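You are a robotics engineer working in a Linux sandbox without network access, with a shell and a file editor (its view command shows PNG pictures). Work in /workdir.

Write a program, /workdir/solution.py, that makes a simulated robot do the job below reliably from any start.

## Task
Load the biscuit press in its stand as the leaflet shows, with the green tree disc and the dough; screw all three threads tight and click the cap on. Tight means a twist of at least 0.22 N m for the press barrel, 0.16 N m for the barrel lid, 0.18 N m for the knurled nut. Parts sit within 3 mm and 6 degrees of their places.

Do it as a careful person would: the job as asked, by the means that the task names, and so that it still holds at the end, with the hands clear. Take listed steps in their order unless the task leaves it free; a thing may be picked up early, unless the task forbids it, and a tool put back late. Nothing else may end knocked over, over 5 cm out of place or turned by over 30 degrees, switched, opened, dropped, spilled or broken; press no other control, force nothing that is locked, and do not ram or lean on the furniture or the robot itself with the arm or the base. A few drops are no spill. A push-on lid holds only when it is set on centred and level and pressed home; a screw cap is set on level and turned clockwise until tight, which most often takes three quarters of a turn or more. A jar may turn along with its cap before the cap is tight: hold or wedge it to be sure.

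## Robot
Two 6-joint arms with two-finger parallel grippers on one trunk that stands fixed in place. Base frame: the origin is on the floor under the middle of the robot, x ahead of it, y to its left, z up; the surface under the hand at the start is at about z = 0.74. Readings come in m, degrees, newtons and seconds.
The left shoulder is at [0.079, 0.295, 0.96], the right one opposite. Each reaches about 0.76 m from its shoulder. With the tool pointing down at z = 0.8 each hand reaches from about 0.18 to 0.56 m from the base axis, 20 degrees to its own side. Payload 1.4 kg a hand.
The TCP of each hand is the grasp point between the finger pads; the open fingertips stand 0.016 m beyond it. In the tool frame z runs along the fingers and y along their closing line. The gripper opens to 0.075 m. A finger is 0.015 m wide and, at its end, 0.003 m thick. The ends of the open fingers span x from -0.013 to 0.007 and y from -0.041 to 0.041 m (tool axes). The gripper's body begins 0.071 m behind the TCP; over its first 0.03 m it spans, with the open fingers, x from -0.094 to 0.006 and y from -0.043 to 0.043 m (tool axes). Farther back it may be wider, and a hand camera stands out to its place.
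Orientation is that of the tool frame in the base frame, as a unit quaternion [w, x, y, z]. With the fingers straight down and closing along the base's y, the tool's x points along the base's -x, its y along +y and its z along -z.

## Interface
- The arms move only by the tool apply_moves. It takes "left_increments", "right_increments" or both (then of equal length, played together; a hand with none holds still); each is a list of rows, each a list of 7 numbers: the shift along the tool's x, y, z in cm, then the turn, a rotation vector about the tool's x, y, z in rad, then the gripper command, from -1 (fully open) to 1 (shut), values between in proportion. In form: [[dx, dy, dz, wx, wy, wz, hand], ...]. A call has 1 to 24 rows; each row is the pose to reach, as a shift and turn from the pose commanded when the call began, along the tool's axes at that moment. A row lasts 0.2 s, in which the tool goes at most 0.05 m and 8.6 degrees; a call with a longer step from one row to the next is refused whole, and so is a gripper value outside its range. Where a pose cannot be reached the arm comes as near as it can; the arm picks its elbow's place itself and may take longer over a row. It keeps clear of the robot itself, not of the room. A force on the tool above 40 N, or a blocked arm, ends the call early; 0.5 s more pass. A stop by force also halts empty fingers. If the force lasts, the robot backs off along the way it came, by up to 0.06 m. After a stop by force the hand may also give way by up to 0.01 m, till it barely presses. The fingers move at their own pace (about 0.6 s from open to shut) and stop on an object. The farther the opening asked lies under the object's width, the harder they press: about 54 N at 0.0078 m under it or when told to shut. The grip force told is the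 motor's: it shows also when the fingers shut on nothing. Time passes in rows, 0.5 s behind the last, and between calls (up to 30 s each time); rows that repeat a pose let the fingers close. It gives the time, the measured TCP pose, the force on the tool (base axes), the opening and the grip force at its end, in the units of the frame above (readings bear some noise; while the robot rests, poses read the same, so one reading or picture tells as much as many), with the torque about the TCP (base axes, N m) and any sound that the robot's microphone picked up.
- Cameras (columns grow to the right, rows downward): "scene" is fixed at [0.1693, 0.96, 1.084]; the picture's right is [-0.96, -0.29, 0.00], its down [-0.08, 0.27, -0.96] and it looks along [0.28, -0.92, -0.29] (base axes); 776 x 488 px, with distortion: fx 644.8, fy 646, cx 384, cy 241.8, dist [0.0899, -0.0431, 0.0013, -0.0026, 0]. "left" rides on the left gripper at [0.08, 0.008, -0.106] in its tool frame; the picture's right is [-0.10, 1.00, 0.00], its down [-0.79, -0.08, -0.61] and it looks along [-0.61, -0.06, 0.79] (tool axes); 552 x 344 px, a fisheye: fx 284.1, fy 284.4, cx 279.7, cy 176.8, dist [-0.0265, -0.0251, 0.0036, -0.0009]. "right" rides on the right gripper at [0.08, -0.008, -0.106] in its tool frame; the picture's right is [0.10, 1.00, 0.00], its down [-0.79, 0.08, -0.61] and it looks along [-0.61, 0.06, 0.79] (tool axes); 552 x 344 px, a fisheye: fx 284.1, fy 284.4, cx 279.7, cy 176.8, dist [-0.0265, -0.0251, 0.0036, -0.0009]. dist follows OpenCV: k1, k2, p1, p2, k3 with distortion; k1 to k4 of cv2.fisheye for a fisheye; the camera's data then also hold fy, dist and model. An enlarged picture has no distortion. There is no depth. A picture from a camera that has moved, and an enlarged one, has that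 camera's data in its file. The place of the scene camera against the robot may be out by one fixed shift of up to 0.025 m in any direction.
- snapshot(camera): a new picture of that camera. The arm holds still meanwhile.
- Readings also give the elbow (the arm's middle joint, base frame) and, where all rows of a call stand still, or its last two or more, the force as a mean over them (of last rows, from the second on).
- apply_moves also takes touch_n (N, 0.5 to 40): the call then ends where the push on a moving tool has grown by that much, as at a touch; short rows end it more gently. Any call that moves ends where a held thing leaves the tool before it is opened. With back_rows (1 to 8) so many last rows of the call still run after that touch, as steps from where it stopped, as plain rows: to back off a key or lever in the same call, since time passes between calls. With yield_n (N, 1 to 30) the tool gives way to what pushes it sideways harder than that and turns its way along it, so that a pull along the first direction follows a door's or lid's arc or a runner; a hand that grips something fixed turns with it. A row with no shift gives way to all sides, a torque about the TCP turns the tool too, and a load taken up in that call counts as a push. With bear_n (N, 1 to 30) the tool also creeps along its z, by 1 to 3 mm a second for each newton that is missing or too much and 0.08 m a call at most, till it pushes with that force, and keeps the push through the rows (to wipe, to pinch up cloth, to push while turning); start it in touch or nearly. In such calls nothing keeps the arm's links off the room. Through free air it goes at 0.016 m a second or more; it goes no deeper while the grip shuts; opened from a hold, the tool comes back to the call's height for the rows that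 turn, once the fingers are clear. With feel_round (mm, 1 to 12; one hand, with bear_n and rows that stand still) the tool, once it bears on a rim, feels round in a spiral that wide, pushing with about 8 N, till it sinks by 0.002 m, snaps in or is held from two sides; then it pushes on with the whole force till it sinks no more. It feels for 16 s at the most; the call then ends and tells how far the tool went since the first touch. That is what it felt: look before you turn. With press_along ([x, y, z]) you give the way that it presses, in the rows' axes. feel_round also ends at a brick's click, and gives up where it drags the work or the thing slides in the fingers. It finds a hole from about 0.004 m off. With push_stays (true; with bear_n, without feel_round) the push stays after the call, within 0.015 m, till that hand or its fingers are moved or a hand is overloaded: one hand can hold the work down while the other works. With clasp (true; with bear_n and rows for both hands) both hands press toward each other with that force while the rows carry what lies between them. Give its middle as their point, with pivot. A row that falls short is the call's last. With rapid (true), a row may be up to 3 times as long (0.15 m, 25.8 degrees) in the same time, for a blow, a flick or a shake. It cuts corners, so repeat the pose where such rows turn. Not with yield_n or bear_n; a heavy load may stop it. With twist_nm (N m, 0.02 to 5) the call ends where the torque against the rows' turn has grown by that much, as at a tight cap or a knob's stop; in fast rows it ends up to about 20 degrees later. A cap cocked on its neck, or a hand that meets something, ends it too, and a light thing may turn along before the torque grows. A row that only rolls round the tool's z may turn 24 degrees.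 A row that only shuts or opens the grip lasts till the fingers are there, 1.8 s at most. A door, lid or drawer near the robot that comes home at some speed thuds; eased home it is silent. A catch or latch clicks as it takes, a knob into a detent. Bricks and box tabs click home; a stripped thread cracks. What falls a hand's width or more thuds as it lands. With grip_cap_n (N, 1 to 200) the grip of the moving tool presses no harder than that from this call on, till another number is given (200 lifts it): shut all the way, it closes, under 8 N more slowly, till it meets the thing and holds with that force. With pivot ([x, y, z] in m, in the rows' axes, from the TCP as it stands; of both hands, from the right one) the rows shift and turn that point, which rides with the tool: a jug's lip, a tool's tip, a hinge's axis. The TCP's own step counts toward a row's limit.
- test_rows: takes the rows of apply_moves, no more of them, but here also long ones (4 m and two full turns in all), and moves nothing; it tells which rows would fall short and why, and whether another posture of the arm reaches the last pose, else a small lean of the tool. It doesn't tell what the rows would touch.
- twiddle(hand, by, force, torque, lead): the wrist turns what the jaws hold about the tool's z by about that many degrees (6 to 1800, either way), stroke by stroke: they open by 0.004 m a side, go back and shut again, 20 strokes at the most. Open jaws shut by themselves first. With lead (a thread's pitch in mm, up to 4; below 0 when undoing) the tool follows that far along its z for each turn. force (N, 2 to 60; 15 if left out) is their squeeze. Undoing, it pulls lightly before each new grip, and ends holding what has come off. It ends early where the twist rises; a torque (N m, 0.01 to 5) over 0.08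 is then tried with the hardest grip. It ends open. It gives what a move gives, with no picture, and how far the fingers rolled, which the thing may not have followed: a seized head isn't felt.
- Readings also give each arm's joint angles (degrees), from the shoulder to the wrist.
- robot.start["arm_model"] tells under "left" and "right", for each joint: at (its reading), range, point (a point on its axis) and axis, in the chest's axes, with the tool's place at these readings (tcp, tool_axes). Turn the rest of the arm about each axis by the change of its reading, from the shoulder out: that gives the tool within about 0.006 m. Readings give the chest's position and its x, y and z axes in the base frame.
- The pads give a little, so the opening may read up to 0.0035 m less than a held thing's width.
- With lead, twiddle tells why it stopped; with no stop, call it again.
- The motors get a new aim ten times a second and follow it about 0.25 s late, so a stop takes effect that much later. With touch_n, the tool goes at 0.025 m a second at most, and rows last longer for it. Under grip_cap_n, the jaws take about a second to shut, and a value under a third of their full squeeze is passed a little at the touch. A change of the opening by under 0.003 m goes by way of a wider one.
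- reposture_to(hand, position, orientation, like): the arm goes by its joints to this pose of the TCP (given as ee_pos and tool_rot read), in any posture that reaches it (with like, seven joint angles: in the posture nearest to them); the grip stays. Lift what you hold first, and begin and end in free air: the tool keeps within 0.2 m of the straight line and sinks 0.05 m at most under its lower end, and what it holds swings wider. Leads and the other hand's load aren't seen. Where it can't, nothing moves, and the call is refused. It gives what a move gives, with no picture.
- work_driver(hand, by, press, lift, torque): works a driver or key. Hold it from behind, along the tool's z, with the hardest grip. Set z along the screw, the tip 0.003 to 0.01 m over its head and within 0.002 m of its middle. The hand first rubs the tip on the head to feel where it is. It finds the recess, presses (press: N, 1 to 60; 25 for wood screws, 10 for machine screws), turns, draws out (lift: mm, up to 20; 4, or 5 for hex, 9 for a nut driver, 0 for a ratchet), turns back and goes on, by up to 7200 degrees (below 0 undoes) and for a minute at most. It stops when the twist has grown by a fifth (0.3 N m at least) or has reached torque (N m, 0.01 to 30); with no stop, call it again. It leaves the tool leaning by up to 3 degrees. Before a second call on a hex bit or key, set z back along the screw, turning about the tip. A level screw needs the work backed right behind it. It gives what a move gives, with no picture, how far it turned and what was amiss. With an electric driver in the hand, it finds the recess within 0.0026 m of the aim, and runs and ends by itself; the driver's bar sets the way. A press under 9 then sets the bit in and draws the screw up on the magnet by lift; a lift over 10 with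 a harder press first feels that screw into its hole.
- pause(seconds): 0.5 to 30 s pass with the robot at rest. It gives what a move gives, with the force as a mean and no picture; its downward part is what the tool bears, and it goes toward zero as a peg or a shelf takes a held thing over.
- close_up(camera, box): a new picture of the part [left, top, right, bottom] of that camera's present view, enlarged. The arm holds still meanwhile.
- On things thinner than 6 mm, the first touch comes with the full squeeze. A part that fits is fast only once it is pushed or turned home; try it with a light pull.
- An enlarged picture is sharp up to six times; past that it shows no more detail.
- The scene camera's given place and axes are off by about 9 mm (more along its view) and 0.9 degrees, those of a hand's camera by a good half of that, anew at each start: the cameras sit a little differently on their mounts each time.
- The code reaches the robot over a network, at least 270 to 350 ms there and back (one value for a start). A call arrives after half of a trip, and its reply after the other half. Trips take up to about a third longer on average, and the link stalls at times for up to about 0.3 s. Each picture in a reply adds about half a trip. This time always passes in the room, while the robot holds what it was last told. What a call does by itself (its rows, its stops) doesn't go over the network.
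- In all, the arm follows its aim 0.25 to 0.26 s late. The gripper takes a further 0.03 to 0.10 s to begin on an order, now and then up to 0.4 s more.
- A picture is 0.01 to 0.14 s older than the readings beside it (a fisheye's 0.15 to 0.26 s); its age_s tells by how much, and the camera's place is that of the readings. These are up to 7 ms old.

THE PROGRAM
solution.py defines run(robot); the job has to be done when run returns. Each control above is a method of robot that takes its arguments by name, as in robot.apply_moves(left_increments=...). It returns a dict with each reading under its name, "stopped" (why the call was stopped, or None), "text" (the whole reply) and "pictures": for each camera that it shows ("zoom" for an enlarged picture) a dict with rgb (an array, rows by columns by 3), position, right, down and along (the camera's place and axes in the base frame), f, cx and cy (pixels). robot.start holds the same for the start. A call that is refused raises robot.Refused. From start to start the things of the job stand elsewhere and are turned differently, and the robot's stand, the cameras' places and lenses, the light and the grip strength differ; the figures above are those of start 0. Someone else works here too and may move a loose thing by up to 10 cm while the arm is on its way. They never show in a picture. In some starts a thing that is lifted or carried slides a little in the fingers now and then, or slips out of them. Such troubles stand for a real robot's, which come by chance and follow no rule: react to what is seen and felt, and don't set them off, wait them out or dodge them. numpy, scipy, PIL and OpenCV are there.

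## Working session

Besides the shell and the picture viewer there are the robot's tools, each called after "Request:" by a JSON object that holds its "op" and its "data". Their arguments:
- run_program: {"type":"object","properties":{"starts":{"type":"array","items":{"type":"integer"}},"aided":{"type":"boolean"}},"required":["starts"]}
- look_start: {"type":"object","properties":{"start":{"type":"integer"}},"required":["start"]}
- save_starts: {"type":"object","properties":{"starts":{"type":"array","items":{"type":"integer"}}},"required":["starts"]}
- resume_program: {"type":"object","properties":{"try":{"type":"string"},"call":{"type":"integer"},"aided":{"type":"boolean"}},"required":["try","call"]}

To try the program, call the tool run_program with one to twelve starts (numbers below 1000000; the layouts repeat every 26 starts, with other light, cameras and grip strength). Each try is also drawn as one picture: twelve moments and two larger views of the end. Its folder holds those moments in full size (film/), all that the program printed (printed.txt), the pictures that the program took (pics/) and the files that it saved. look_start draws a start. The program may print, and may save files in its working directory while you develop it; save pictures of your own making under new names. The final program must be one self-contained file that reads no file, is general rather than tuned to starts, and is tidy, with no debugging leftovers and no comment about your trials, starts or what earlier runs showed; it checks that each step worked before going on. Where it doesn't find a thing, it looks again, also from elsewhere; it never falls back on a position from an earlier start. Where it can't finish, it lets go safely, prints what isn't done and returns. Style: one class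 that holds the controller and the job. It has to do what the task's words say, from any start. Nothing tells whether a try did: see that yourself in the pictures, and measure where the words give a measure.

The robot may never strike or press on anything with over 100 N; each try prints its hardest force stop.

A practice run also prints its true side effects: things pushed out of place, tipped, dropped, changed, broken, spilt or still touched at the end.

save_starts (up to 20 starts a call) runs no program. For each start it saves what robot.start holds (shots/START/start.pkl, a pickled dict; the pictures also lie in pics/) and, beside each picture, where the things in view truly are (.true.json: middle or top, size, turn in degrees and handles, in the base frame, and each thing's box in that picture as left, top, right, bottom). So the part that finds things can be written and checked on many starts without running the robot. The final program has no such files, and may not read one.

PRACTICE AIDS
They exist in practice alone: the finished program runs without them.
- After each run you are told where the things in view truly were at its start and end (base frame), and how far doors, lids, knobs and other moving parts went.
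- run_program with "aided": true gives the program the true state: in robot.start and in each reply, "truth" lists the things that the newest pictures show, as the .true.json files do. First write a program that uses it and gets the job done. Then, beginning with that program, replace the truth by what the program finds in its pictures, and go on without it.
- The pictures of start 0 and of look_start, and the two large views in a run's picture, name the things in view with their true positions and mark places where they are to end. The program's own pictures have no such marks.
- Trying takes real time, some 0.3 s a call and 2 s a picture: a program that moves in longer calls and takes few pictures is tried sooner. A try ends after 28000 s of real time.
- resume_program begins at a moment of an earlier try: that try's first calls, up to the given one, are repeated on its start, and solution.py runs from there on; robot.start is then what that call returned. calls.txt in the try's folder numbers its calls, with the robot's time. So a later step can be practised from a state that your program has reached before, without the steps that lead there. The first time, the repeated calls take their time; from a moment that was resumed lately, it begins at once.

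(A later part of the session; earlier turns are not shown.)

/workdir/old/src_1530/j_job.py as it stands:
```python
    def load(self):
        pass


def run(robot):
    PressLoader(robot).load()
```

```bash
cd /workdir && cat build.sh && wc -l src/*.py && cat src/j_job.py
```

```text
#!/bin/sh
# build.sh        -> dev build (src/[a-z]_*.py + src/dev.py + exp.py);  build.sh final -> final program
cd /workdir
if [ "$1" = final ]; then cat src/[a-z]_*.py > solution.py; else cat src/[a-z]_*.py src/dev.py ${1:-exp.py} > solution.py; fi
python3 -m py_compile solution.py
  248 src/a_geometry.py
  116 src/b_shapes.py
  156 src/c_edges.py
  125 src/d_colours.py
  111 src/dev.py
  192 src/e_state.py
  101 src/f_seeing.py
  119 src/g_finding.py
  139 src/h_moving.py
  202 src/i_handling.py
  287 src/j_job.py
 1796 total
    # ------------------------------------------------------------------- putting parts in place

    def watch(self, hand, point, elevation=25):
        """Sets a hand's camera to see a point from the side while the other hand works there."""
        views = self.viewpoints(hand, point, [0.3, 0.36, 0.42, 0.48], [8, 18, 28, 40, 55], self.mounted())
        working = heading(self.pose(OTHER[hand])[:, Z])
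        cost = (np.cos(views.azimuth - working) ** 2 + np.abs(views.elevation - elevation * DEG) + views.blocked
                + 4 * np.abs(views.distance - 0.37) + self.random.uniform(0, 0.2, len(views.joints)))
        return any(self.travel(hand, views.joints[k]) for k in np.argsort(cost)[:3])

    def height(self, name):
        return self.pose(name)[Z, 3] - self.pose("stand")[Z, 3]

    def above(self, guide, height, name):
        """An upright pose for a part on a guide's axis, this high above the table."""
        axis, stand = self.pose(guide), self.pose("stand")
        point = apply(axis, [0, 0, (height - self.height(guide)) / axis[Z, Z]])
        return shift(*point) @ turn(Z, heading(stand[:, X]) + PARTS[name].yaw)

    def inspect(self, name, guide, hands):
        """Looks at a part and its guide, and counts the cameras that saw both."""
        count = 0
        for hand in hands:
            names = list(dict.fromkeys(["stand", guide, name]))
            seen = self.look(hand, names, self.pose(name)[:3, 3], 0.09)
            count += name in seen and len(seen) > 1
        return count

    def lowest(self, name):
        """How low a held part may go before the fingertips come near the rim of what takes it."""
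        tips = apply(inv(self.value[name]), np.array([[FINGER_FRONT, 0, FINGER[-1, 0]]]) * MM)
        rim = PARTS[name].gates[0]
        return 0 if rim.guide == "plunger" else rim.mouth + {"dough": 4, "disc": 0}.get(name, 2) * MM - tips[0, Z]

    def align(self, name, gate, aside):
        """Lines a held part up just above a gate, but for an offset."""
        hand, rounds = self.parent[name], 0
        # Seen along the fingers, the squeezed dough is out of shape.
        cameras = [OTHER[hand]] if name == "dough" else [hand, OTHER[hand]]
        for tried in range(8):
            if self.inspect(name, gate.guide, cameras) < (1 if tried else len(cameras)):
                self.loosen(name, SLIDE)
                self.loosen("stand", doubts(15, 0, 0, 4) * (tried - rounds))
                self.watch(OTHER[hand], self.pose(name)[:3, 3])
                self.look(OTHER[hand], ["stand"], self.middle("stand"), 0.17)
                continue
            goal = shift(*aside, 0) @ self.above(gate.guide, max(gate.mouth + 3 * MM, self.lowest(name)), name)
            if self.off(name, goal) < (1 + 0.2 * rounds) * MM or rounds > 3:
                return
            self.settle(hand, name, goal)
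            rounds += 1
        raise RuntimeError(f"the {name} was not seen over its place")

    def lower(self, name, gate):
        """Lowers a held part through a gate, bit by bit, rubbing round where it catches; false if that is in vain."""
        hand, end = self.parent[name], max(gate.end, self.lowest(name))
        hold = inv(self.above(gate.guide, self.height(name), name)) @ self.pose(hand)
        angles, radii = np.arange(14) * np.pi / 4, np.r_[0, 0.7, [1.4] * 10, 0.7, 0] * MM
        for height in steps(self.height(name), end, 0.012):
            # A disc that is let go before it is past the ring's chamfer would tip and jam.
            enough = max(height + 0.5 * MM, gate.mouth - 1.5 * MM) if name == "disc" else height + 3 * MM
            tool = self.above(gate.guide, height, name) @ hold
            if not self.glide(hand, tool, 4 * MM):
                return False
            if self.height(name) > enough - 0.5 * MM:
                rub = shift(radii * np.cos(angles), radii * np.sin(angles), -3 * MM)
                self.drive(hand, self.joints_for(hand, rub @ tool))
            if self.height(name) > enough:
                return False
        return True

    def insert(self, name):
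        hand, gates = self.parent[name], PARTS[name].gates
        self.go(hand, self.above(gates[0].guide, gates[0].mouth + 0.025, name) @ inv(self.value[name]))
        self.watch(OTHER[hand], self.pose(name)[:3, 3] - [0, 0, 0.02])
        self.loosen(name, SLIDE)
        self.snapped = False
        for gate in gates:
            for tried in range(4):
                self.align(name, gate, self.random.normal(0, 0.4 * MM * tried, 2))
                if self.lower(name, gate):
                    break
                self.glide(hand, rise(gate.mouth + 9 * MM - self.height(name)) @ self.pose(hand), 6 * MM)
                self.loosen(name, SLIDE / 2)
                self.loosen((hand, "play"), np.full(6, BACKLASH))
            else:
                raise RuntimeError(f"the {name} catches on the {gate.guide}")

    def orbit(self, hand, tool, angles, lead=0):
        """Joint readings that swing the tool from a pose round the press, sinking with a thread."""
        axis = shift(*self.pose("stand")[:3, 3])
        return self.joints_for(hand, rise(angles / (2 * np.pi) * lead) @ axis @ turn(Z, angles) @ inv(axis) @ tool)

    def swing_room(self, hand, tool, opening):
        """The least and the greatest angle by which the tool can swing from a pose round the press."""
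        angles = np.arange(-100, 101, 5) * DEG
        joints = self.orbit(hand, tool, angles)
        gaps = self.gaps(hand, joints, opening, self.obstacles(hand, self.mounted()[1:])).min(-1)
        shut = angles[(joint_room(joints) < 3 * DEG) | (gaps < 0.012) | (np.abs(np.cos(joints[:, 4])) > 0.72)]
        free = (angles > shut[shut < 0].max(initial=-np.pi)) & (angles < shut[shut > 0].min(initial=np.pi))
        free &= joints[:, 2] > min(STRETCHED, joints[free, 2].max() - 14 * DEG)
        return angles[free].min(), angles[free].max()

    def swung(self, hand, tool):
        return wrap(heading(self.pose(hand)[:, Y]) - heading(tool[:, Y]))

    def twist(self, hand):
        """The torque that resists a clockwise turn round the press."""
        lever = (self.pose(hand) - self.pose("stand"))[:3, 3]
        return self.reply[hand + "_ft_torque"][Z] + np.cross(lever, self.reply[hand + "_force"])[Z]

    def screw(self, name):
        """Turns a part clockwise, stroke by stroke, until it is down and the twist is ample."""
        hand, spec = self.parent[name], PARTS[name]
        azimuth, pitch = heading(self.pose(hand)[:, Z]), np.pi - lean(self.pose(hand))
        height, width, left = spec.grip, spec.width, (spec.gates[-1].end - spec.seat) / spec.lead * 2 * np.pi
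        tool, idle, push = self.pose(hand), [0.1], 5
        self.assume(name, rise(spec.gates[-1].end), doubts(0.7, 0.7, 1), "stand")
        for stroke in range(40):
            if stroke and name == "lid":
                pitch, height, width = 59 * DEG, -MM, 54.7 * MM  # its neck would slip, its rim does not
            if stroke:
                tool = shift(*self.pose("stand")[:3, 3]) @ grip_pose(azimuth, pitch, self.height(name) + height)
            end, start = self.swing_room(hand, tool, width + 0.014)
            if stroke:
                self.set_jaws(hand, width + 0.014)
                self.drive(hand, self.orbit(hand, tool, steps(self.swung(hand, tool), start, 7.3 * DEG)), 0.5)
                self.set_jaws(hand, 0)
            start = self.swung(hand, tool)
            near = left < 100 * DEG
            end = start - np.clip(start - end, 5 * DEG, 120 * DEG if near else min(120 * DEG, left - 45 * DEG))
            tool = rise(-start / (2 * np.pi) * spec.lead) @ tool
            path = self.orbit(hand, tool, steps(start, end, (4 if near else 7.3) * DEG), spec.lead)
            free = self.drive(hand, path, push=3, twist_nm=0.2)
            turned = start - self.swung(hand, tool)
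            left -= turned
            self.value[name] = self.value[name] @ rise(max(-turned / (2 * np.pi) * spec.lead, spec.seat - self.height(name)))
            self.loosen(name, doubts(0.3, 0.5, 0.5))
            self.loosen("stand", doubts(0.7, 0, 0, 1 if free else 4))
            if not free or stroke % 2:
                self.look(OTHER[hand], ["stand", name], self.middle("barrel"), 0.115)
            if free:
                idle.append(self.twist(hand))
            elif self.height(name) < spec.seat + 1.5 * MM:
                if self.tighten(hand, tool, np.median(idle), push):
                    return
                push += 2
            if push > 13:
                break
        raise RuntimeError(f"the {name} does not come tight")

    def tighten(self, hand, tool, idle, push):
        """Winds the twist up in small steps, well past that of idle turning; false if the part still turns."""
        start = self.swung(hand, tool)
        for angle in start - np.arange(2, 17, 2) * DEG:
            self.drive(hand, self.orbit(hand, tool, angle + np.array([DEG, 0])), push=push)
            if self.twist(hand) > idle + 0.42:
                break
        tight = self.twist(hand) > idle + 0.32
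        self.drive(hand, self.orbit(hand, tool, steps(angle, self.swung(hand, tool), 2 * DEG)))
        self.loosen("stand", doubts(1.5, 0, 0, 4))
        return tight

    def steady(self, hand):
        """Grips the rod just above the nut, so that a push on the cap does not squash the dough."""
        azimuth, pitch = grid(np.arange(0, 360, 6) * DEG, np.array([56, 64, 72, 80, 88]) * DEG)
        grips = grip_pose(azimuth, pitch, 0.143)
        tools = self.pose("stand") @ grips
        cost = self.rate(hand, 0.024, self.obstacles(hand, ["plunger", "nut", "lid"]), [tools, tools @ rise(-0.05)])
        if cost.min() == np.inf:
            return False
        self.set_jaws(hand, 0.024)
        if not self.travel(hand, self.joints_for(hand, tools[cost.argmin()] @ rise(-0.05))):
            return False
        self.look(hand, ["plunger", "lid", "nut"], self.middle("nut"), 0.07)
        self.glide(hand, rise(5 * MM) @ self.pose("stand") @ grips[cost.argmin()])
        self.settle(hand, hand, self.pose("stand") @ grips[cost.argmin()])
        self.glide(hand, rise(-6 * MM) @ self.pose("stand") @ grips[cost.argmin()], 3 * MM)
        self.set_jaws(hand, 0)
        return True

    def click(self, name):
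        """Presses a part down ever harder until it snaps on."""
        hand = self.parent[name]
        self.steady(OTHER[hand])
        tool = self.pose(hand)
        for push in range(3, 22, 3):
            tool[Z, 3] = self.pose(hand)[Z, 3]
            self.drive(hand, self.joints_for(hand, np.array([tool] * 3)), push=push - np.arange(3)[::-1])
            if self.snapped:
                break
        self.drive(hand, self.joints_for(hand, np.array([tool] * 3)), push=np.linspace(push, 0, 4)[1:])
        if not self.snapped:
            raise RuntimeError(f"the {name} did not click")

    def sits(self, name, height):
        """Whether a part is seen on the press at this height. If not, it counts as loose again."""
        place = rise(height) @ turn(Z, PARTS[name].yaw)
        for tried in range(3):
            for hand in HANDS if tried else ():
                self.watch(hand, apply(self.pose("stand") @ place, [0, 0, HEIGHT[name] / 2]), 25 + 20 * (height < 0.02))
            self.assume(name, place, doubts(0.8, 1.5, 1.5, 3) * (1 + tried), "stand")
            seen = any([name in self.look(hand, self.mounted(), self.middle(name), 0.1) for hand in HANDS])
            miss = np.abs(as_step(inv(place) @ self.value[name]))
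            if seen and (miss < doubts(4, 2.7, 5, 4.5 if name == "bar" else 180)).all():
                return True
        self.attach(name, None, doubts(1, 1, 1))
        if not seen:
            self.forget(name)
        return False

    def mount(self, name):
        """One attempt to bring a part to its place and make it fast."""
        spec = PARTS[name]
        if self.parent.get(name) not in HANDS:
            self.fetch(name)
        hand = self.parent[name]
        self.insert(name)
        if spec.lead:
            self.screw(name)
        if name == "cap":
            self.click(name)
        self.attach(name, "stand", doubts(1, 1.5, 1))
        self.let_go(hand)
        self.withdraw()
        if not self.sits(name, spec.seat):
            if not spec.lead and name != "cap":
                raise RuntimeError(f"the {name} has not settled in its place")
            print(f"The {name} was felt to be fast, but it is not seen in its place.")
            self.assume(name, rise(spec.seat), doubts(1, 1.5, 1), "stand")

    def withdraw(self):
        """Brings both hands away from the work, the upper one first; a part that is held stays in the hand."""
        for hand in sorted(HANDS, key=lambda side: -self.pose(side)[Z, 3]):
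            if self.held(hand):
                self.lift(self.held(hand)[0], 0)
            elif self.arms[hand].jaw > -1:
                self.let_go(hand)

    def step(self, name):
        """Mounts a part, starting over from wherever it is after a mishap."""
        spec, self.missed = PARTS[name], []
        for _ in range(7):
            try:
                return self.mount(name)
            except (RuntimeError, self.robot.Refused) as trouble:
                if name in self.mounted():
                    raise
                print(f"Trying again: {trouble}.")
                self.withdraw()
                if name in self.value and name not in self.things and self.on_press(name):
                    if self.sits(name, spec.gates[-1].end if spec.lead else spec.seat):
                        if not spec.lead and name != "cap":
                            return
                        self.attach(name, None, doubts(1, 1, 1))
        raise RuntimeError(f"the {name} could not be put in its place")

    def retire(self):
        """Sets down whatever is still held and brings both hands clear."""
        self.withdraw()
        for hand in sorted(HANDS, key=self.held):
            for name in self.held(hand):
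                places = self.free_places(name)[:300]
                tools = places @ inv(self.value[name])
                cost = self.rate(hand, PARTS[name].opening, self.obstacles(hand), [tools, backed_off(tools)])
                self.set_down(name, places[cost.argmin()])
            self.park(hand)

    def load(self):
        undone = list(PARTS)
        try:
            self.survey()
            while undone:
                self.step(undone[0])
                undone.pop(0)
        except (RuntimeError, self.robot.Refused) as trouble:
            print(f"Stopped: {trouble}. Not done: {', '.join(undone)}.")
        else:
            print("The press is loaded, its three threads are tight and the cap has clicked on.")
        try:
            self.retire()
        except (RuntimeError, self.robot.Refused) as trouble:
            print(f"The hands could not be cleared: {trouble}.")


def run(robot):
    PressLoader(robot).load()
```

```bash
cd /workdir && cat src/i_handling.py
```

```text
    # ------------------------------------------------------------------- choosing and taking grips

    @staticmethod
    def grips(name, final):
        """Tool poses in a part's frame, by symmetry and kind of grip, and what each kind costs. Final
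        grips can put the part in its place; the others only move it on the table."""
        spec = PARTS[name]
        pitches = np.array([35, 45, 25, 51, 54, 15, 56, 57.5, 58.5, 0, -15, -30, -45]) * DEG
        sides, outs = ((0, -13, 13, -26, 26), (0, -44)) if name == "bar" else ((0,), (0,))
        pitches, outs, shallows = (spec.pitches, (0,), (0,)) if final else (pitches, outs, (0, 4, 8))
        rank, side, out, shallow = grid(np.arange(len(pitches)), np.array(sides) * DEG, np.array(outs) * MM,
                                        np.array(shallows) * MM)
        kinds = shift(out, 0, 0) @ grip_pose(side, pitches[rank], spec.grip) @ rise(-shallow)
        symmetries = turn(Z, np.arange(0, 6.2, spec.period))
        if name == "dough":
            symmetries = np.r_[symmetries, symmetries @ rise(HEIGHT[name]) @ turn(X, np.pi)]
        balls, solids = hand_balls(spec.opening), [(np.eye(4), solid) for solid in SOLIDS[name]]
        fits = clearance(carried(kinds, balls), balls[:, 3], solids)[:, 1:].min(1) > MM
        return symmetries[:, None] @ kinds[fits], (0.3 * rank + np.abs(side) - 40 * out + 700 * shallow)[fits]

    def rate(self, hand, opening, solids, stages):
        """How cramped each grip is over some stages; infinite where out of reach or in touch."""
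        cost = np.zeros(stages[0].shape[:-2])
        for tools in stages:
            live = np.isfinite(cost)
            joints = self.joints_for(hand, tools[live])
            room = joint_room(joints)
            added = np.where(room > DEG, np.clip(1 - room / (20 * DEG), 0, 1) ** 2, np.inf)
            gaps = self.gaps(hand, joints[room > DEG], opening, solids)
            added[room > DEG] += np.where(gaps > 0, 2 * np.clip(1 - gaps / 0.025, 0, 1) ** 2, np.inf).sum(-1)
            added += 8 * np.clip((50 * DEG - joints[:, 2]) / (30 * DEG), 0, 1) ** 2
            added += sum(2 * (np.abs(tools[live] - tool).max((1, 2), initial=0) < 0.1) for tool in self.missed)
            cost[live] += added + 0.1 * ((joints - JOINT_ZEROS)[:, 4:] ** 2).sum(1)
        return cost

    def plan(self, name, source, target=None):
        """The best hand and grips to take a part from one pose to another, by default to its place."""
        spec, best = PARTS[name], Record(cost=np.inf, elbow=0)
        grips, costs = self.grips(name, target is None)
        place = self.pose("stand") @ turn(Z, spec.yaw) @ rise(spec.gates[-1].end) if target is None else target
        hover = spec.gates[0].mouth - spec.gates[-1].end + 0.025 if target is None else 0.04
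        for hand in HANDS:
            take, put = (self.rate(hand, spec.opening, self.solids([name]), [tools, backed_off(tools), lift @ tools])
                         for tools, lift in ((source @ grips, rise(0.04)), (rise(2 * MM) @ place @ grips, rise(hover))))
            cost = take.min(0) + put.min(0) + costs
            kind = cost.argmin()
            if cost[kind] < best.cost:
                best = Record(cost=cost[kind], hand=hand, take=grips[take[:, kind].argmin(), kind],
                              put=grips[put[:, kind].argmin(), kind], target=target)
                best.elbow = self.joints_for(hand, source @ best.take)[2]
        return best

    def free_places(self, name):
        """Upright poses for a part on bare table with room around, in no order."""
        reach = int((RADIUS[name] + 0.02) / CELL)
        points = CELLS[cv2.erode(self.bare.astype(np.uint8), np.ones((2 * reach,) * 2)) > 0]
        nearest = np.minimum(*(norm((points - shoulder(hand))[:, :2], axis=1) for hand in HANDS))
        room = clearance(points[:, None], 0, self.solids([name]))[:, 1:].min(1)
        points = self.random.permutation(points[(nearest > 0.25) & (nearest < 0.55) & (room > 0.07)])
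        return shift(*points.T) @ turn(Z, self.random.uniform(0, 2 * np.pi, len(points)))

    def plan_stopover(self, name):
        """A plan to set a part down where it can be gripped anew for its place."""
        best, found = Record(cost=np.inf), 0
        for place in self.free_places(name)[:60]:
            onward = self.plan(name, place).cost
            if onward < best.cost:
                plan = self.plan(name, self.pose(name), place)
                plan.cost += onward
                found += plan.cost < np.inf
                best = min(best, plan, key=lambda option: option.cost)
            if found > 5:
                break
        return best

    def plan_drag(self, name):
        """A plan to slide a flat part over the table, to where there is room and reach to grip it."""
        pose, solids, best = self.pose(name), self.solids([name]), Record(cost=np.inf, elbow=0)
        if self.height(name) > 3 * MM or lean(pose) > 10 * DEG:
            return best
        azimuth, pitch, roll = grid(np.arange(0, 360, 10) * DEG, np.arange(-30, 61, 10) * DEG,
                                    np.array([-90, 0, 90]) * DEG)
        touches = (rise(DRAG_HEIGHTS[name]) @ turn(Z, azimuth) @ turn(Y, np.pi - pitch) @ turn(Z, roll)
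                   @ rise(-FINGER[-1, 0] * MM))
        starts = {hand: self.rate(hand, 0, solids, [pose @ touches, backed_off(pose @ touches)]) for hand in HANDS}
        rim, grips = apply(pose, MESHES[name].edges[::7, 0]), self.grips(name, False)[0][:, ::3]
        for length, direction in product((0.04, 0.07), np.arange(0, 360, 20) * DEG):
            ways = shift(*np.outer([np.cos(direction), np.sin(direction), 0], [length / 2, length]))
            if (clearance(rim + ways[:, None, :3, 3], 0, solids)[:, 1:].min() < 5 * MM
                    or norm(CELLS[self.bare] - (ways[1] @ pose)[:3, 3], axis=1).min() > 0.015):
                continue
            onward = min(self.rate(hand, PARTS[name].opening, solids, [ways[1] @ pose @ grips]).min() for hand in HANDS)
            for hand in HANDS:
                k = np.argsort(starts[hand])[:30]
                half, whole = ways[:, None] @ pose @ touches[k]
                cost = 3 * onward + starts[hand][k] + self.rate(hand, 0, solids, [half, whole, backed_off(whole)])
                if cost.min() < best.cost:
                    best = Record(cost=cost.min(), hand=hand, touch=touches[k[cost.argmin()]], way=ways[1])
                    best.elbow = self.joints_for(hand, pose @ best.touch)[2]
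        return best

    def drag(self, name, plan):
        """Slides a part with the shut fingertips. It has to be looked for afterwards."""
        hand = plan.hand
        self.park(OTHER[hand])
        self.set_jaws(hand, 0)
        self.go(hand, backed_off(self.pose(name) @ plan.touch))
        if self.confirm(hand, name):
            tool = self.pose(name) @ plan.touch
            self.glide(hand, rise(0.018) @ tool)
            self.glide(hand, rise(-6 * MM) @ tool, 3 * MM)
            self.drive(hand, self.joints_for(hand, rise(np.array([-5, -3, -1]) * MM) @ tool), push=[1, 2, 3])
            self.glide(hand, plan.way @ tool, 5 * MM, push=3)
            self.glide(hand, rise(0.025) @ self.pose(hand))
            self.value[name] = plan.way @ self.pose(name)
            self.forget(name)
        self.let_go(hand)

    def pick(self, name, plan):
        hand, width = plan.hand, PARTS[name].width
        self.park(OTHER[hand])
        self.go(hand, backed_off(self.pose(name) @ plan.take))
        for _ in range(2):
            if not self.confirm(hand, name):
                raise RuntimeError(f"the {name} is not where it was")
            self.set_jaws(hand, PARTS[name].opening)
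            self.glide(hand, backed_off(self.pose(name) @ plan.take, 0.3))
            if self.look(hand, [name]):
                break
            self.glide(hand, backed_off(self.pose(name) @ plan.take))
        self.glide(hand, backed_off(self.pose(name) @ plan.take, 0.2))
        self.settle(hand, hand, self.pose(name) @ plan.take, 1.6 * MM, 0.9)
        for _ in range(3) if name == "disc" else ():
            # The disc's lower half has to stay free, so the fingertips' height matters.
            if not self.look(hand, [name]) or self.off(hand, self.pose(name) @ plan.take, 3) < 1.8 * MM:
                break
            self.settle(hand, hand, self.pose(name) @ plan.take, 1.7 * MM, 3)
        self.set_jaws(hand, 0, 4 if name == "dough" else 200)
        if abs(self.opening(hand) - width + MM) > 5 * MM and not (name == "bar" and self.opening(hand) > width / 2):
            self.missed.append(self.pose(name) @ plan.take)
            self.forget(name)
            raise RuntimeError(f"the fingers missed the {name}")
        miss = as_step(inv(self.pose(hand) @ PAD) @ self.pose(name) @ plan.take @ PAD) * [1, 0, 1, 0, 1, 0]
        self.assume(name, PAD @ as_pose(miss) @ inv(plan.put @ PAD), doubts(0.7, 1, 1, 1), hand)
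        self.lift(name, 0.04)

    def on_press(self, name):
        return norm((self.pose(name) - self.pose("stand"))[:2, 3]) < 0.03

    def lift(self, name, least):
        """Raises a held part by at least so much, and clear of the press if it is on it."""
        way = max(least, (PARTS[name].gates[0].mouth + 0.025 - self.height(name)) * self.on_press(name))
        self.glide(self.parent[name], rise(way) @ self.pose(self.parent[name]), 8 * MM)

    def check_hold(self, name):
        """Sees how a part sits in the fingers by now."""
        for doubt in (SLIDE, 3 * SLIDE):
            self.loosen(name, doubt)
            if self.look(self.parent[name], [name]):
                return

    def let_go(self, hand):
        self.set_jaws(hand, self.opening(hand) + 0.018)
        self.glide(hand, backed_off(self.pose(hand)))
        self.set_jaws(hand, FULL_OPENING)

    def set_down(self, name, place):
        hand = self.parent[name]
        self.go(hand, rise(0.04) @ place @ inv(self.value[name]))
        self.check_hold(name)
        self.glide(hand, rise(0.012) @ place @ inv(self.value[name]), trust=0.8)
        self.glide(hand, rise(-1.5 * MM) @ place @ inv(self.value[name]), 3 * MM)
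        self.assume(name, place, doubts(4, 0.3, 0.1, 10))
        self.let_go(hand)

    def fetch(self, name):
        """Takes a part up with a grip that can put it in its place."""
        for _ in range(6):
            self.search()
            hand = HANDS[int(self.middle(name)[Y] < 0)]
            self.park(OTHER[hand])
            if self.view(hand, self.middle(name), 0.3, 50, ignore=[name]):
                self.confirm(hand, name)
                self.scan(hand)
            if self.missing():
                continue
            plan = self.plan(name, self.pose(name))
            if plan.elbow < STRETCHED:
                plan = min(plan, self.plan_stopover(name), key=lambda option: option.cost)
            if plan.elbow < STRETCHED and name in DRAG_HEIGHTS:
                slide = self.plan_drag(name)
                if slide.elbow > plan.elbow + 5 * DEG:
                    self.drag(name, slide)
                    continue
            if plan.cost == np.inf:
                break
            self.pick(name, plan)
            if plan.target is None:
                return
            self.set_down(name, plan.target)
        raise RuntimeError(f"no grip on the {name} can bring it to its place")
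```

```bash
cd /workdir && cat exp.py && cat src/dev.py && cat src/h_moving.py
```

```text
def experiment(d):
    d.load()


# ======================= development only =======================
import sys, time, pickle, traceback, os, glob
np.set_printoptions(suppress=True, linewidth=220, precision=2)
TRUE = {'filling stand': 'stand', 'disc ring': 'ring', 'tree disc': 'disc', 'chilled dough roll': 'dough', 'press plunger': 'plunger',
        'finger bar': 'bar', 'press barrel': 'barrel', 'barrel lid': 'lid', 'knurled nut': 'nut', 'push cap': 'cap', 'heart disc': 'heart',
        'star disc': 'star', 'dough coaster': 'coaster', 'biscuit press leaflet': 'leaflet'}
U = np.r_[[1e3] * 3, [1 / DEG] * 3]
def true_pose(t):
    n = TRUE[t['name']]
    return shift(*t['centre']) @ turn(Z, t['yaw'] * DEG) @ turn(Y, t['tilt'] * DEG) @ rise(-HEIGHT[n] / 2)

class Spy:
    def __init__(s, robot):
        s.r = robot; s.start = robot.start; s.Refused = robot.Refused; s.n = 0; s.truth = {}; s.rows = []; s.real = 0; s.take(robot.start); s.pics = 0
    def take(s, r):
        for t in r.get('truth') or []:
            if t['name'] in TRUE: s.truth[TRUE[t['name']]] = t
    def __getattr__(s, name):
        def call(**kw):
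            t0 = time.time(); r = getattr(s.r, name)(**kw); s.real += time.time() - t0; s.n += 1; s.last = r; s.take(r); s.pics += name == 'close_up'
            extra = [l for l in r['text'].split('\n') if not l.startswith(('left_', 'right_', 'time:', 'chest ', 'stops so far', 'left joints allow', 'right joints allow'))]
            if name not in ('close_up', 'snapshot') and (extra or r['stopped']): print('   #%d' % s.n, name, '|'.join(extra), '' if not r['stopped'] or r['stopped'] in r['text'] else r['stopped'])
            return r
        return call

class Dev(PressLoader):
    verbose = False
    def __init__(self, robot):
        os.makedirs('d', exist_ok=True)
        if robot.start.get('time', 1) == 0: super().__init__(Spy(robot))
        else: self.robot = Spy(robot); self.restore('/workdir/runs/%s/state_%s.pkl' % RESUME)
    def send(self, hand, aims, **o):
        q0 = self.arms[hand].joints; ok = super().send(hand, aims, **o); a = self.arms[hand]
        self.robot.rows.append(dict(n=self.robot.n, hand=hand, q0=q0, aims=solve_joints(hand, aims), q=a.joints, o=o, by=sys._getframe(2).f_code.co_name, reply={k: v for k, v in self.reply.items() if k not in ('text', 'pictures', 'truth')}))
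        if self.verbose:
            print('   #%d' % self.robot.n, hand, len(aims), o, 'p', self.pose(hand)[:3, 3] * 1e3, 'lag', (aims[-1] - self.read_tool(hand))[:3, 3] * 1e3, 'F', self.reply[hand + '_force'], 'M', self.reply[hand + '_ft_torque'], 'w', self.opening(hand), self.reply[hand + '_grip_force'])
        return ok
    def picture(self, hand, box=None):
        n = self.robot.n; T = frames(hand, self.arms[hand].joints)[6]; self.pic = p = super().picture(hand, box); e = as_step(inv(T) @ frames(hand, self.arms[hand].joints)[6]) * U
        if self.robot.n > n + 1: print('   #%d retook %d sway' % (n, self.robot.n - n - 1), e.round(1))
        return p
    def close_up(self, hand, box):
        shot = super().close_up(hand, box); shot.n = self.robot.n; shot.rgb = self.pic['rgb']; shot.tool = frames(hand, self.arms[hand].joints)[6]; return shot
    def match(self, shot, name, *a, **k):
        fit = super().match(shot, name, *a, **k); self.fit = fit; return fit
    def observe(self, shot, name, *a, **k):
        ok = super().observe(shot, name, *a, **k); f = self.fit; t = self.robot.truth.get(name)
        if not hasattr(shot, 'fits'): print('\n   #%d%s' % (shot.n, shot.hand[0]), end='')
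        if f.score: print(' %s%s %.2f' % ('' if ok else 'MISS-', name, f.score) + ('/%.0f/%.1f' % (f.surprise, norm(f.step[:3]) * 1e3) if f.score else ''), end='')
        if not hasattr(shot, 'fits'): shot.fits = {}
        shot.fits[name] = dict(pose=f.pose, ok=ok, score=f.score, pixels=f.line.pixels, w=getattr(f, 'weights', np.zeros(len(f.line.pixels))))
        self.keep(shot)
        return ok
    def keep(self, shot):
        if not os.path.exists('d/%04d.png' % shot.n): cv2.imwrite('d/%04d.png' % shot.n, shot.rgb[..., ::-1])
        pickle.dump(dict(hand=shot.hand, tool=shot.tool, focal=shot.focal, centre=shot.centre, fits=getattr(shot, 'fits', {}), camera=self.pose((shot.hand, 'camera')),
                         poses={n: self.pose(n) for n in self.things + list(HANDS)}, parent={n: self.parent[n] for n in self.things}, opening={h: self.opening(h) for h in HANDS}, truth=dict(self.robot.truth)), open('d/%04d.pkl' % shot.n, 'wb'))
    def overview(self, hand):
        v = super().overview(hand); n = self.robot.n; cv2.imwrite('d/w%04d.png' % n, self.robot.last['pictures'][hand]['rgb'][..., ::-1])
        pickle.dump(dict(hand=hand, tag='survey', lens={k: x for k, x in v.lens.items() if k != 'rgb'}, camera=v.camera, poses={k: self.pose(k) for k in HANDS}, joints={k: self.arms[k].joints for k in HANDS}, truth=dict(self.robot.truth)), open('d/w%04d.pkl' % n, 'wb'))
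        print('   #%d wide %s' % (n, hand), *self.missing()); return v
    def pick(self, name, p):
        print('PICK', name, p.hand, 'cost %.1f pitch %.0f' % (p.cost, 180 - lean(p.put) / DEG), 'at', self.pose(name)[:3, 3] * 1e3, 'tilt %.0f' % (lean(self.pose(name)) / DEG), '' if p.target is None else 'VIA %s' % p.target[:2, 3])
        super().pick(name, p); print('   width', self.opening(p.hand), self.reply[p.hand + '_grip_force']); self.plan_used = p
    def drag(self, name, p):
        print('DRAG', name, p.hand, 'cost %.1f pitch %.0f elbow %.0f' % (p.cost, 180 - lean(p.touch) / DEG, p.elbow / DEG), 'at', self.pose(name)[:3, 3] * 1e3, 'way', p.way[:2, 3] * 1e3); super().drag(name, p)
    def insert(self, name):
        self.save(name + '_held'); super().insert(name)
    def lower(self, name, gate):
        e = lambda: (self.pose(name) - self.above(gate.guide, gate.end, name))[:3, 3] * 1e3; a = e(); ok = super().lower(name, gate)
        t = self.robot.truth; tr = (np.array(t[name]['centre']) - t['stand']['centre'])[:2] * 1e3 if name in t else ''
        print('LOWER', name, gate.guide, ok, a.round(1), 'true', tr, e().round(1), 'lean %.1f' % (lean(self.pose(name)) / DEG), 'grip', (as_step(inv(PAD) @ self.value[name] @ self.plan_used.put @ PAD) * U).round(1), self.reply[self.parent[name] + '_force']); return ok
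    def drive(self, hand, path, *a, **k):
        y = heading(self.pose(hand)[:, Y]); z = self.pose(hand)[2, 3]; ok = super().drive(hand, path, *a, **k)
        if sys._getframe(1).f_code.co_name == 'settle': print(' s%.1f' % (norm((frames(hand, path[-1])[6] - self.read_tool(hand))[:3, 3]) * 1e3), end='')
        if 'push' in k: print('   #%d turn %.0f dz %.1f twist %.2f w %.1f top %.1f' % (self.robot.n, wrap(y - heading(self.pose(hand)[:, Y])) / DEG, (self.pose(hand)[2, 3] - z) * 1e3, self.twist(hand), self.opening(hand) * 1e3, self.height(self.mounted()[-1]) * 1e3), 'pad', ((self.pose(hand) @ PAD - self.pose('stand'))[:3, 3] * 1e3).round(1), self.reply[hand + '_force'])
        return ok
    def sits(self, name, h):
        ok = super().sits(name, h); show(self, name); ok or print('DOES NOT SIT'); return ok
    def step(self, name):
        self.save(name); super().step(name)
    def save(self, tag):
        print('== checkpoint', tag, 'call', self.robot.n, 'time', self.reply['time'], 'real %.0f' % (time.time() - T0))
        pickle.dump((self.robot.n, {k: v for k, v in vars(self).items() if k not in ('robot', 'fit', 'pic')}), open('state_%s.pkl' % tag, 'wb'))
    def restore(self, path):
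        self.robot.n, d = pickle.load(open(path, 'rb')); vars(self).update(d)
        fs = [f for f in sorted(glob.glob(os.path.dirname(path) + '/d/*.pkl')) if int(f[-8:-4]) <= self.robot.n]
        if fs: self.robot.truth = pickle.load(open(fs[-1], 'rb'))['truth']
    def from_truth(self):
        for n, t in self.robot.truth.items():
            if n not in self.things: self.assume(n, true_pose(t), doubts(5, 0.3, 0.1, 3 if n in ('stand', 'ring', 'bar') else .01))

_print = print
def print(*a, **k):
    if 'end' in k or 'file' in k: return _print(*a, **k)
    _print('\n' + ' '.join(map(str, a)), end='', flush=True)
def show(d, name):
    T = inv(d.pose('stand')) @ d.pose(name); t = d.robot.truth
    print('>>', name, 'foot', (T[:3, 3] * 1e3).round(1), 'lean %.1f yaw %.1f' % (lean(T) / DEG, heading(T[:, X]) / DEG), 'stand', (d.pose('stand')[:2, 3] * 1e3).round(1), '%.1f' % (heading(d.pose('stand')[:, X]) / DEG),
          *(['TRUE', (np.array(t[name]['centre']) - [*t['stand']['centre'][:2], .74 + HEIGHT[name] / 2]) * 1e3, t[name]['yaw'], t[name]['tilt'], t['stand']['centre'][:2], t['stand']['yaw']] if name in t else []))
T0 = time.time()
def run(robot):
    global T0
    T0 = time.time(); out = sys.stdout; sys.stdout = open('log.txt', 'w', buffering=1); d = Dev(robot)
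    try: experiment(d)
    except Exception: traceback.print_exc(file=sys.stdout); print(traceback.format_exc()[-500:], file=out)
    pickle.dump(d.robot.rows, open('rows.pkl', 'wb'))
    print('calls', d.robot.n, 'pics', d.robot.pics, 'real %.0f' % (time.time() - T0), 'in calls %.0f' % d.robot.real, getattr(d, 'verdict', ''), file=out); sys.stdout = out

    # --------------------------------------------------------------------------------- moving

    def send(self, hand, aims, **options):
        """Sends the tool through these commanded poses; false if the call was stopped on the way."""
        arm, poses = self.arms[hand], []
        for start, end in zip([arm.command, *aims], aims):
            poses += straight(start, end, 0.045, 8.4 * DEG)
        for first in range(0, len(poses), 24):
            batch = np.array(poses[first:first + 24])
            moves = inv(arm.command) @ batch
            rows = np.c_[100 * moves[:, :3, 3], as_step(moves)[:, 3:], [arm.jaw] * len(batch)]
            self.take_in(self.robot.apply_moves(**{hand + "_increments": rows.round(6).tolist()}, **options))
            self.loosen((hand, "play"), PLAY * np.array([1.2, 0.3, 0.3, 0.3, 1, 1]))
            arm.command = batch[-1]
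            stopped = self.reply["stopped"] or "out of reach" in self.reply["text"]
            for side in HANDS if stopped else ():
                self.arms[side].command = self.read_tool(side)
            for name in self.held(hand):
                if self.opening(hand) < 3 * MM:
                    self.forget(name)
                    raise RuntimeError(f"the {name} slipped out of the fingers")
            if stopped:
                return False
        return True

    def set_jaws(self, hand, opening, squeeze=200):
        self.arms[hand].jaw = float(np.clip(1 - 2 * opening / FULL_OPENING, -1, 1))
        self.send(hand, [self.arms[hand].command], grip_cap_n=squeeze)

    def drive(self, hand, path, trust=0, push=0, leads=None, **options):
        """Follows a row of joint readings, each joint led by as much as its friction holds it back.
        In free air a share (trust) of the miss at the end is made up for in the moves that follow."""
        arm = self.arms[hand]
        friction = FRICTION + FRICTION_BY_LOAD * np.abs(joint_loads(hand, path, ARM_WEIGHTS))
        if leads is None:
            lead, leads = (solve_joints(hand, arm.command) - arm.joints) / friction[0], []
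            for step in np.diff(np.r_[[arm.joints], path], axis=0):
                lead = np.clip(lead + step / (0.05 * DEG), -1, 1)
                leads.append(lead)
        strain = joint_loads(hand, path, [(6, PAD, 1)]) * np.reshape(push, (-1, 1)) / STIFFNESS
        done = self.send(hand, frames(hand, path + friction * leads + strain)[6], **options)
        if done and np.ptp(path[-8:, 0]) > BACKLASH:
            arm.joints[0] = solve_joints(hand, self.read_tool(hand))[0] - BACKLASH * leads[-1][0]
        miss = as_step(inv(frames(hand, path[-1])[6]) @ frames(hand, arm.joints)[6])
        if done and norm(miss[:3]) < 0.02:
            arm.command = arm.command @ as_pose(miss * np.repeat([trust, min(trust, 0.3)], 3))
        return done

    def glide(self, hand, goal, pace=0.012, **options):
        """Moves the tool straight to a true pose, by about so much each row; less where the arm is stretched."""
        elbow = min(self.arms[hand].joints[2], self.joints_for(hand, goal)[2])
        pace = min(pace, np.interp(elbow, [STRETCHED, 65 * DEG], [3 * MM, pace]))
        poses = np.array(straight(self.pose(hand), goal, pace, 5 * pace))
        return self.drive(hand, eased(np.r_[[self.arms[hand].joints], self.joints_for(hand, poses)]), **options)

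    def off(self, name, goal, upward=0.55):
        """How far a thing is from a pose, with this weight on its height."""
        return norm((goal - self.pose(name))[:3, 3] * [1, 1, upward])

    def settle(self, hand, name, goal, within=1.1 * MM, upward=0.55):
        """Lowers the free tool until it, or the thing that it holds, rests at a true pose. As every
        joint comes from the same side each time, its friction always acts alike and is made up for."""
        tool = goal @ inv(self.pose(name)) @ self.pose(hand)
        high, low = self.joints_for(hand, rise(np.array([6 * MM, 0])) @ tool)
        shares = np.array([0.5, 1, 1, 0.85, 0.65, 0.45, 0.28, 0.14, 0.05, 0])[:, None]
        path = low + shares * np.copysign(np.maximum(np.abs(high - low), 0.2 * DEG), high - low)
        for trust in (0.9, 0.6, 0.5, 0.5):
            if self.off(name, goal, upward) < within:
                return
            path[0] = (self.arms[hand].joints + path[1]) / 2
            self.drive(hand, path, trust, leads=(2 * shares - 1) * np.sign(high - low))

    def held(self, hand):
        return [name for name in self.things if self.parent[name] == hand]

    def solids(self, ignore=()):
        known = [name for name in self.things if name not in ignore]
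        return [(self.pose(name), solid) for name in known for solid in SOLIDS[name]] + ROBOT_BODY

    def obstacles(self, hand, ignore=()):
        other = self.true_frames(OTHER[hand], self.arms[OTHER[hand]].joints)
        return self.solids([*ignore, *self.held(hand)]) + arm_solids(other, self.opening(OTHER[hand]))

    def gaps(self, hand, joints, opening=FULL_OPENING, solids=None):
        """For each posture, the gaps that the arm and its load leave to the table and the obstacles."""
        balls = hand_balls(opening)
        # The robot keeps its gripper, where it reads it to be, some way off its own body.
        spare = clearance(carried(frames(hand, joints)[6], balls), balls[:, 3] + 0.014 * (balls[:, X] < 0.02), ROBOT_BODY)
        if solids is None:
            # A part that has not been found could stand anywhere.
            solids = self.obstacles(hand) + [(rise(TABLE), post(2000, 0, 135))] * bool(self.missing())
            for name in self.held(hand):
                points = apply(self.value[name], MESHES[name].edges[::14, 0])
                balls = np.r_[balls, np.c_[points, np.zeros(len(points))]]
        return np.c_[arm_gaps(self.true_frames(hand, joints), balls, solids), spare[:, 1:].min(1)]

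    def route(self, hand, stops):
        """Rows of joint readings through some postures, each row short enough for the arm."""
        path = [stops[0]]
        for start, end in zip(stops, stops[1:]):
            tools = frames(hand, np.linspace(start, end, 9))[6]
            rates = 8 * as_step(inv(tools[:-1]) @ tools[1:])
            rows = max(norm(rates[:, :3], axis=1).max() / 0.03, norm(rates[:, 3:], axis=1).max() / (5.8 * DEG),
                       abs(end[1] - start[1]) / (2.5 * DEG) * (max(start[1], end[1]) > 58 * DEG))
            path += list(np.linspace(start, end, int(rows) + 2)[1:])

    def travel(self, hand, goal):
        """Goes through free air to a posture; false if there is no way."""
        start = self.arms[hand].joints
        up, back = np.array([0, -1, 0, 1, 0, 0]) * DEG, np.array([0, -2, 1.3, 0.7, 0, 0]) * DEG
        detours = [[]] + [vias for lift in (6 * up, 6 * back, 14 * up, 14 * back, 26 * up)
                          for vias in ([start + lift], [goal + lift], [start + lift, goal + lift])]
        detours += [[np.r_[start[0], PARKED[1:]], np.r_[goal[0], PARKED[1:]]]]
        detours += [[(start + goal) / 2 + 12 * back + self.random.normal(0, 20 * DEG, 6)] for _ in range(30)]
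        opening, best = self.opening(hand), (np.inf, None)
        ends = self.gaps(hand, np.array([start, goal]), opening)
        for tried, vias in enumerate(detours):
            path = self.route(hand, [start, *(np.clip(via, *JOINT_LIMITS) for via in vias), goal])
            fine = np.linspace(path[:-1], path[1:], 2, endpoint=False, axis=1).reshape(-1, 6)
            gained = np.arange(len(fine))[:, None] * 1.5 * MM
            wanted = np.minimum(np.minimum(ends[0] + gained, ends[1] + gained[::-1]) - 3 * MM, 0.03)
            gaps = self.gaps(hand, fine, opening)
            lack = max((wanted - gaps).max(), 0)
            if (gaps > np.minimum(wanted - 3 * MM, 5 * MM)).all() and lack < best[0]:
                best = lack, path
            if best[0] <= tried * 0.5 * MM:
                break
        return best[1] is not None and self.drive(hand, eased(best[1]), 0.3)

    def go(self, hand, tool):
        joints = self.joints_for(hand, tool)
        if joint_room(joints) < 0 or not self.travel(hand, joints):
            raise RuntimeError(f"the {hand} hand found no free way")

    def park(self, hand):
        if np.abs(self.arms[hand].joints - PARKED).max() > 3 * DEG:
            self.travel(hand, PARKED)
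```

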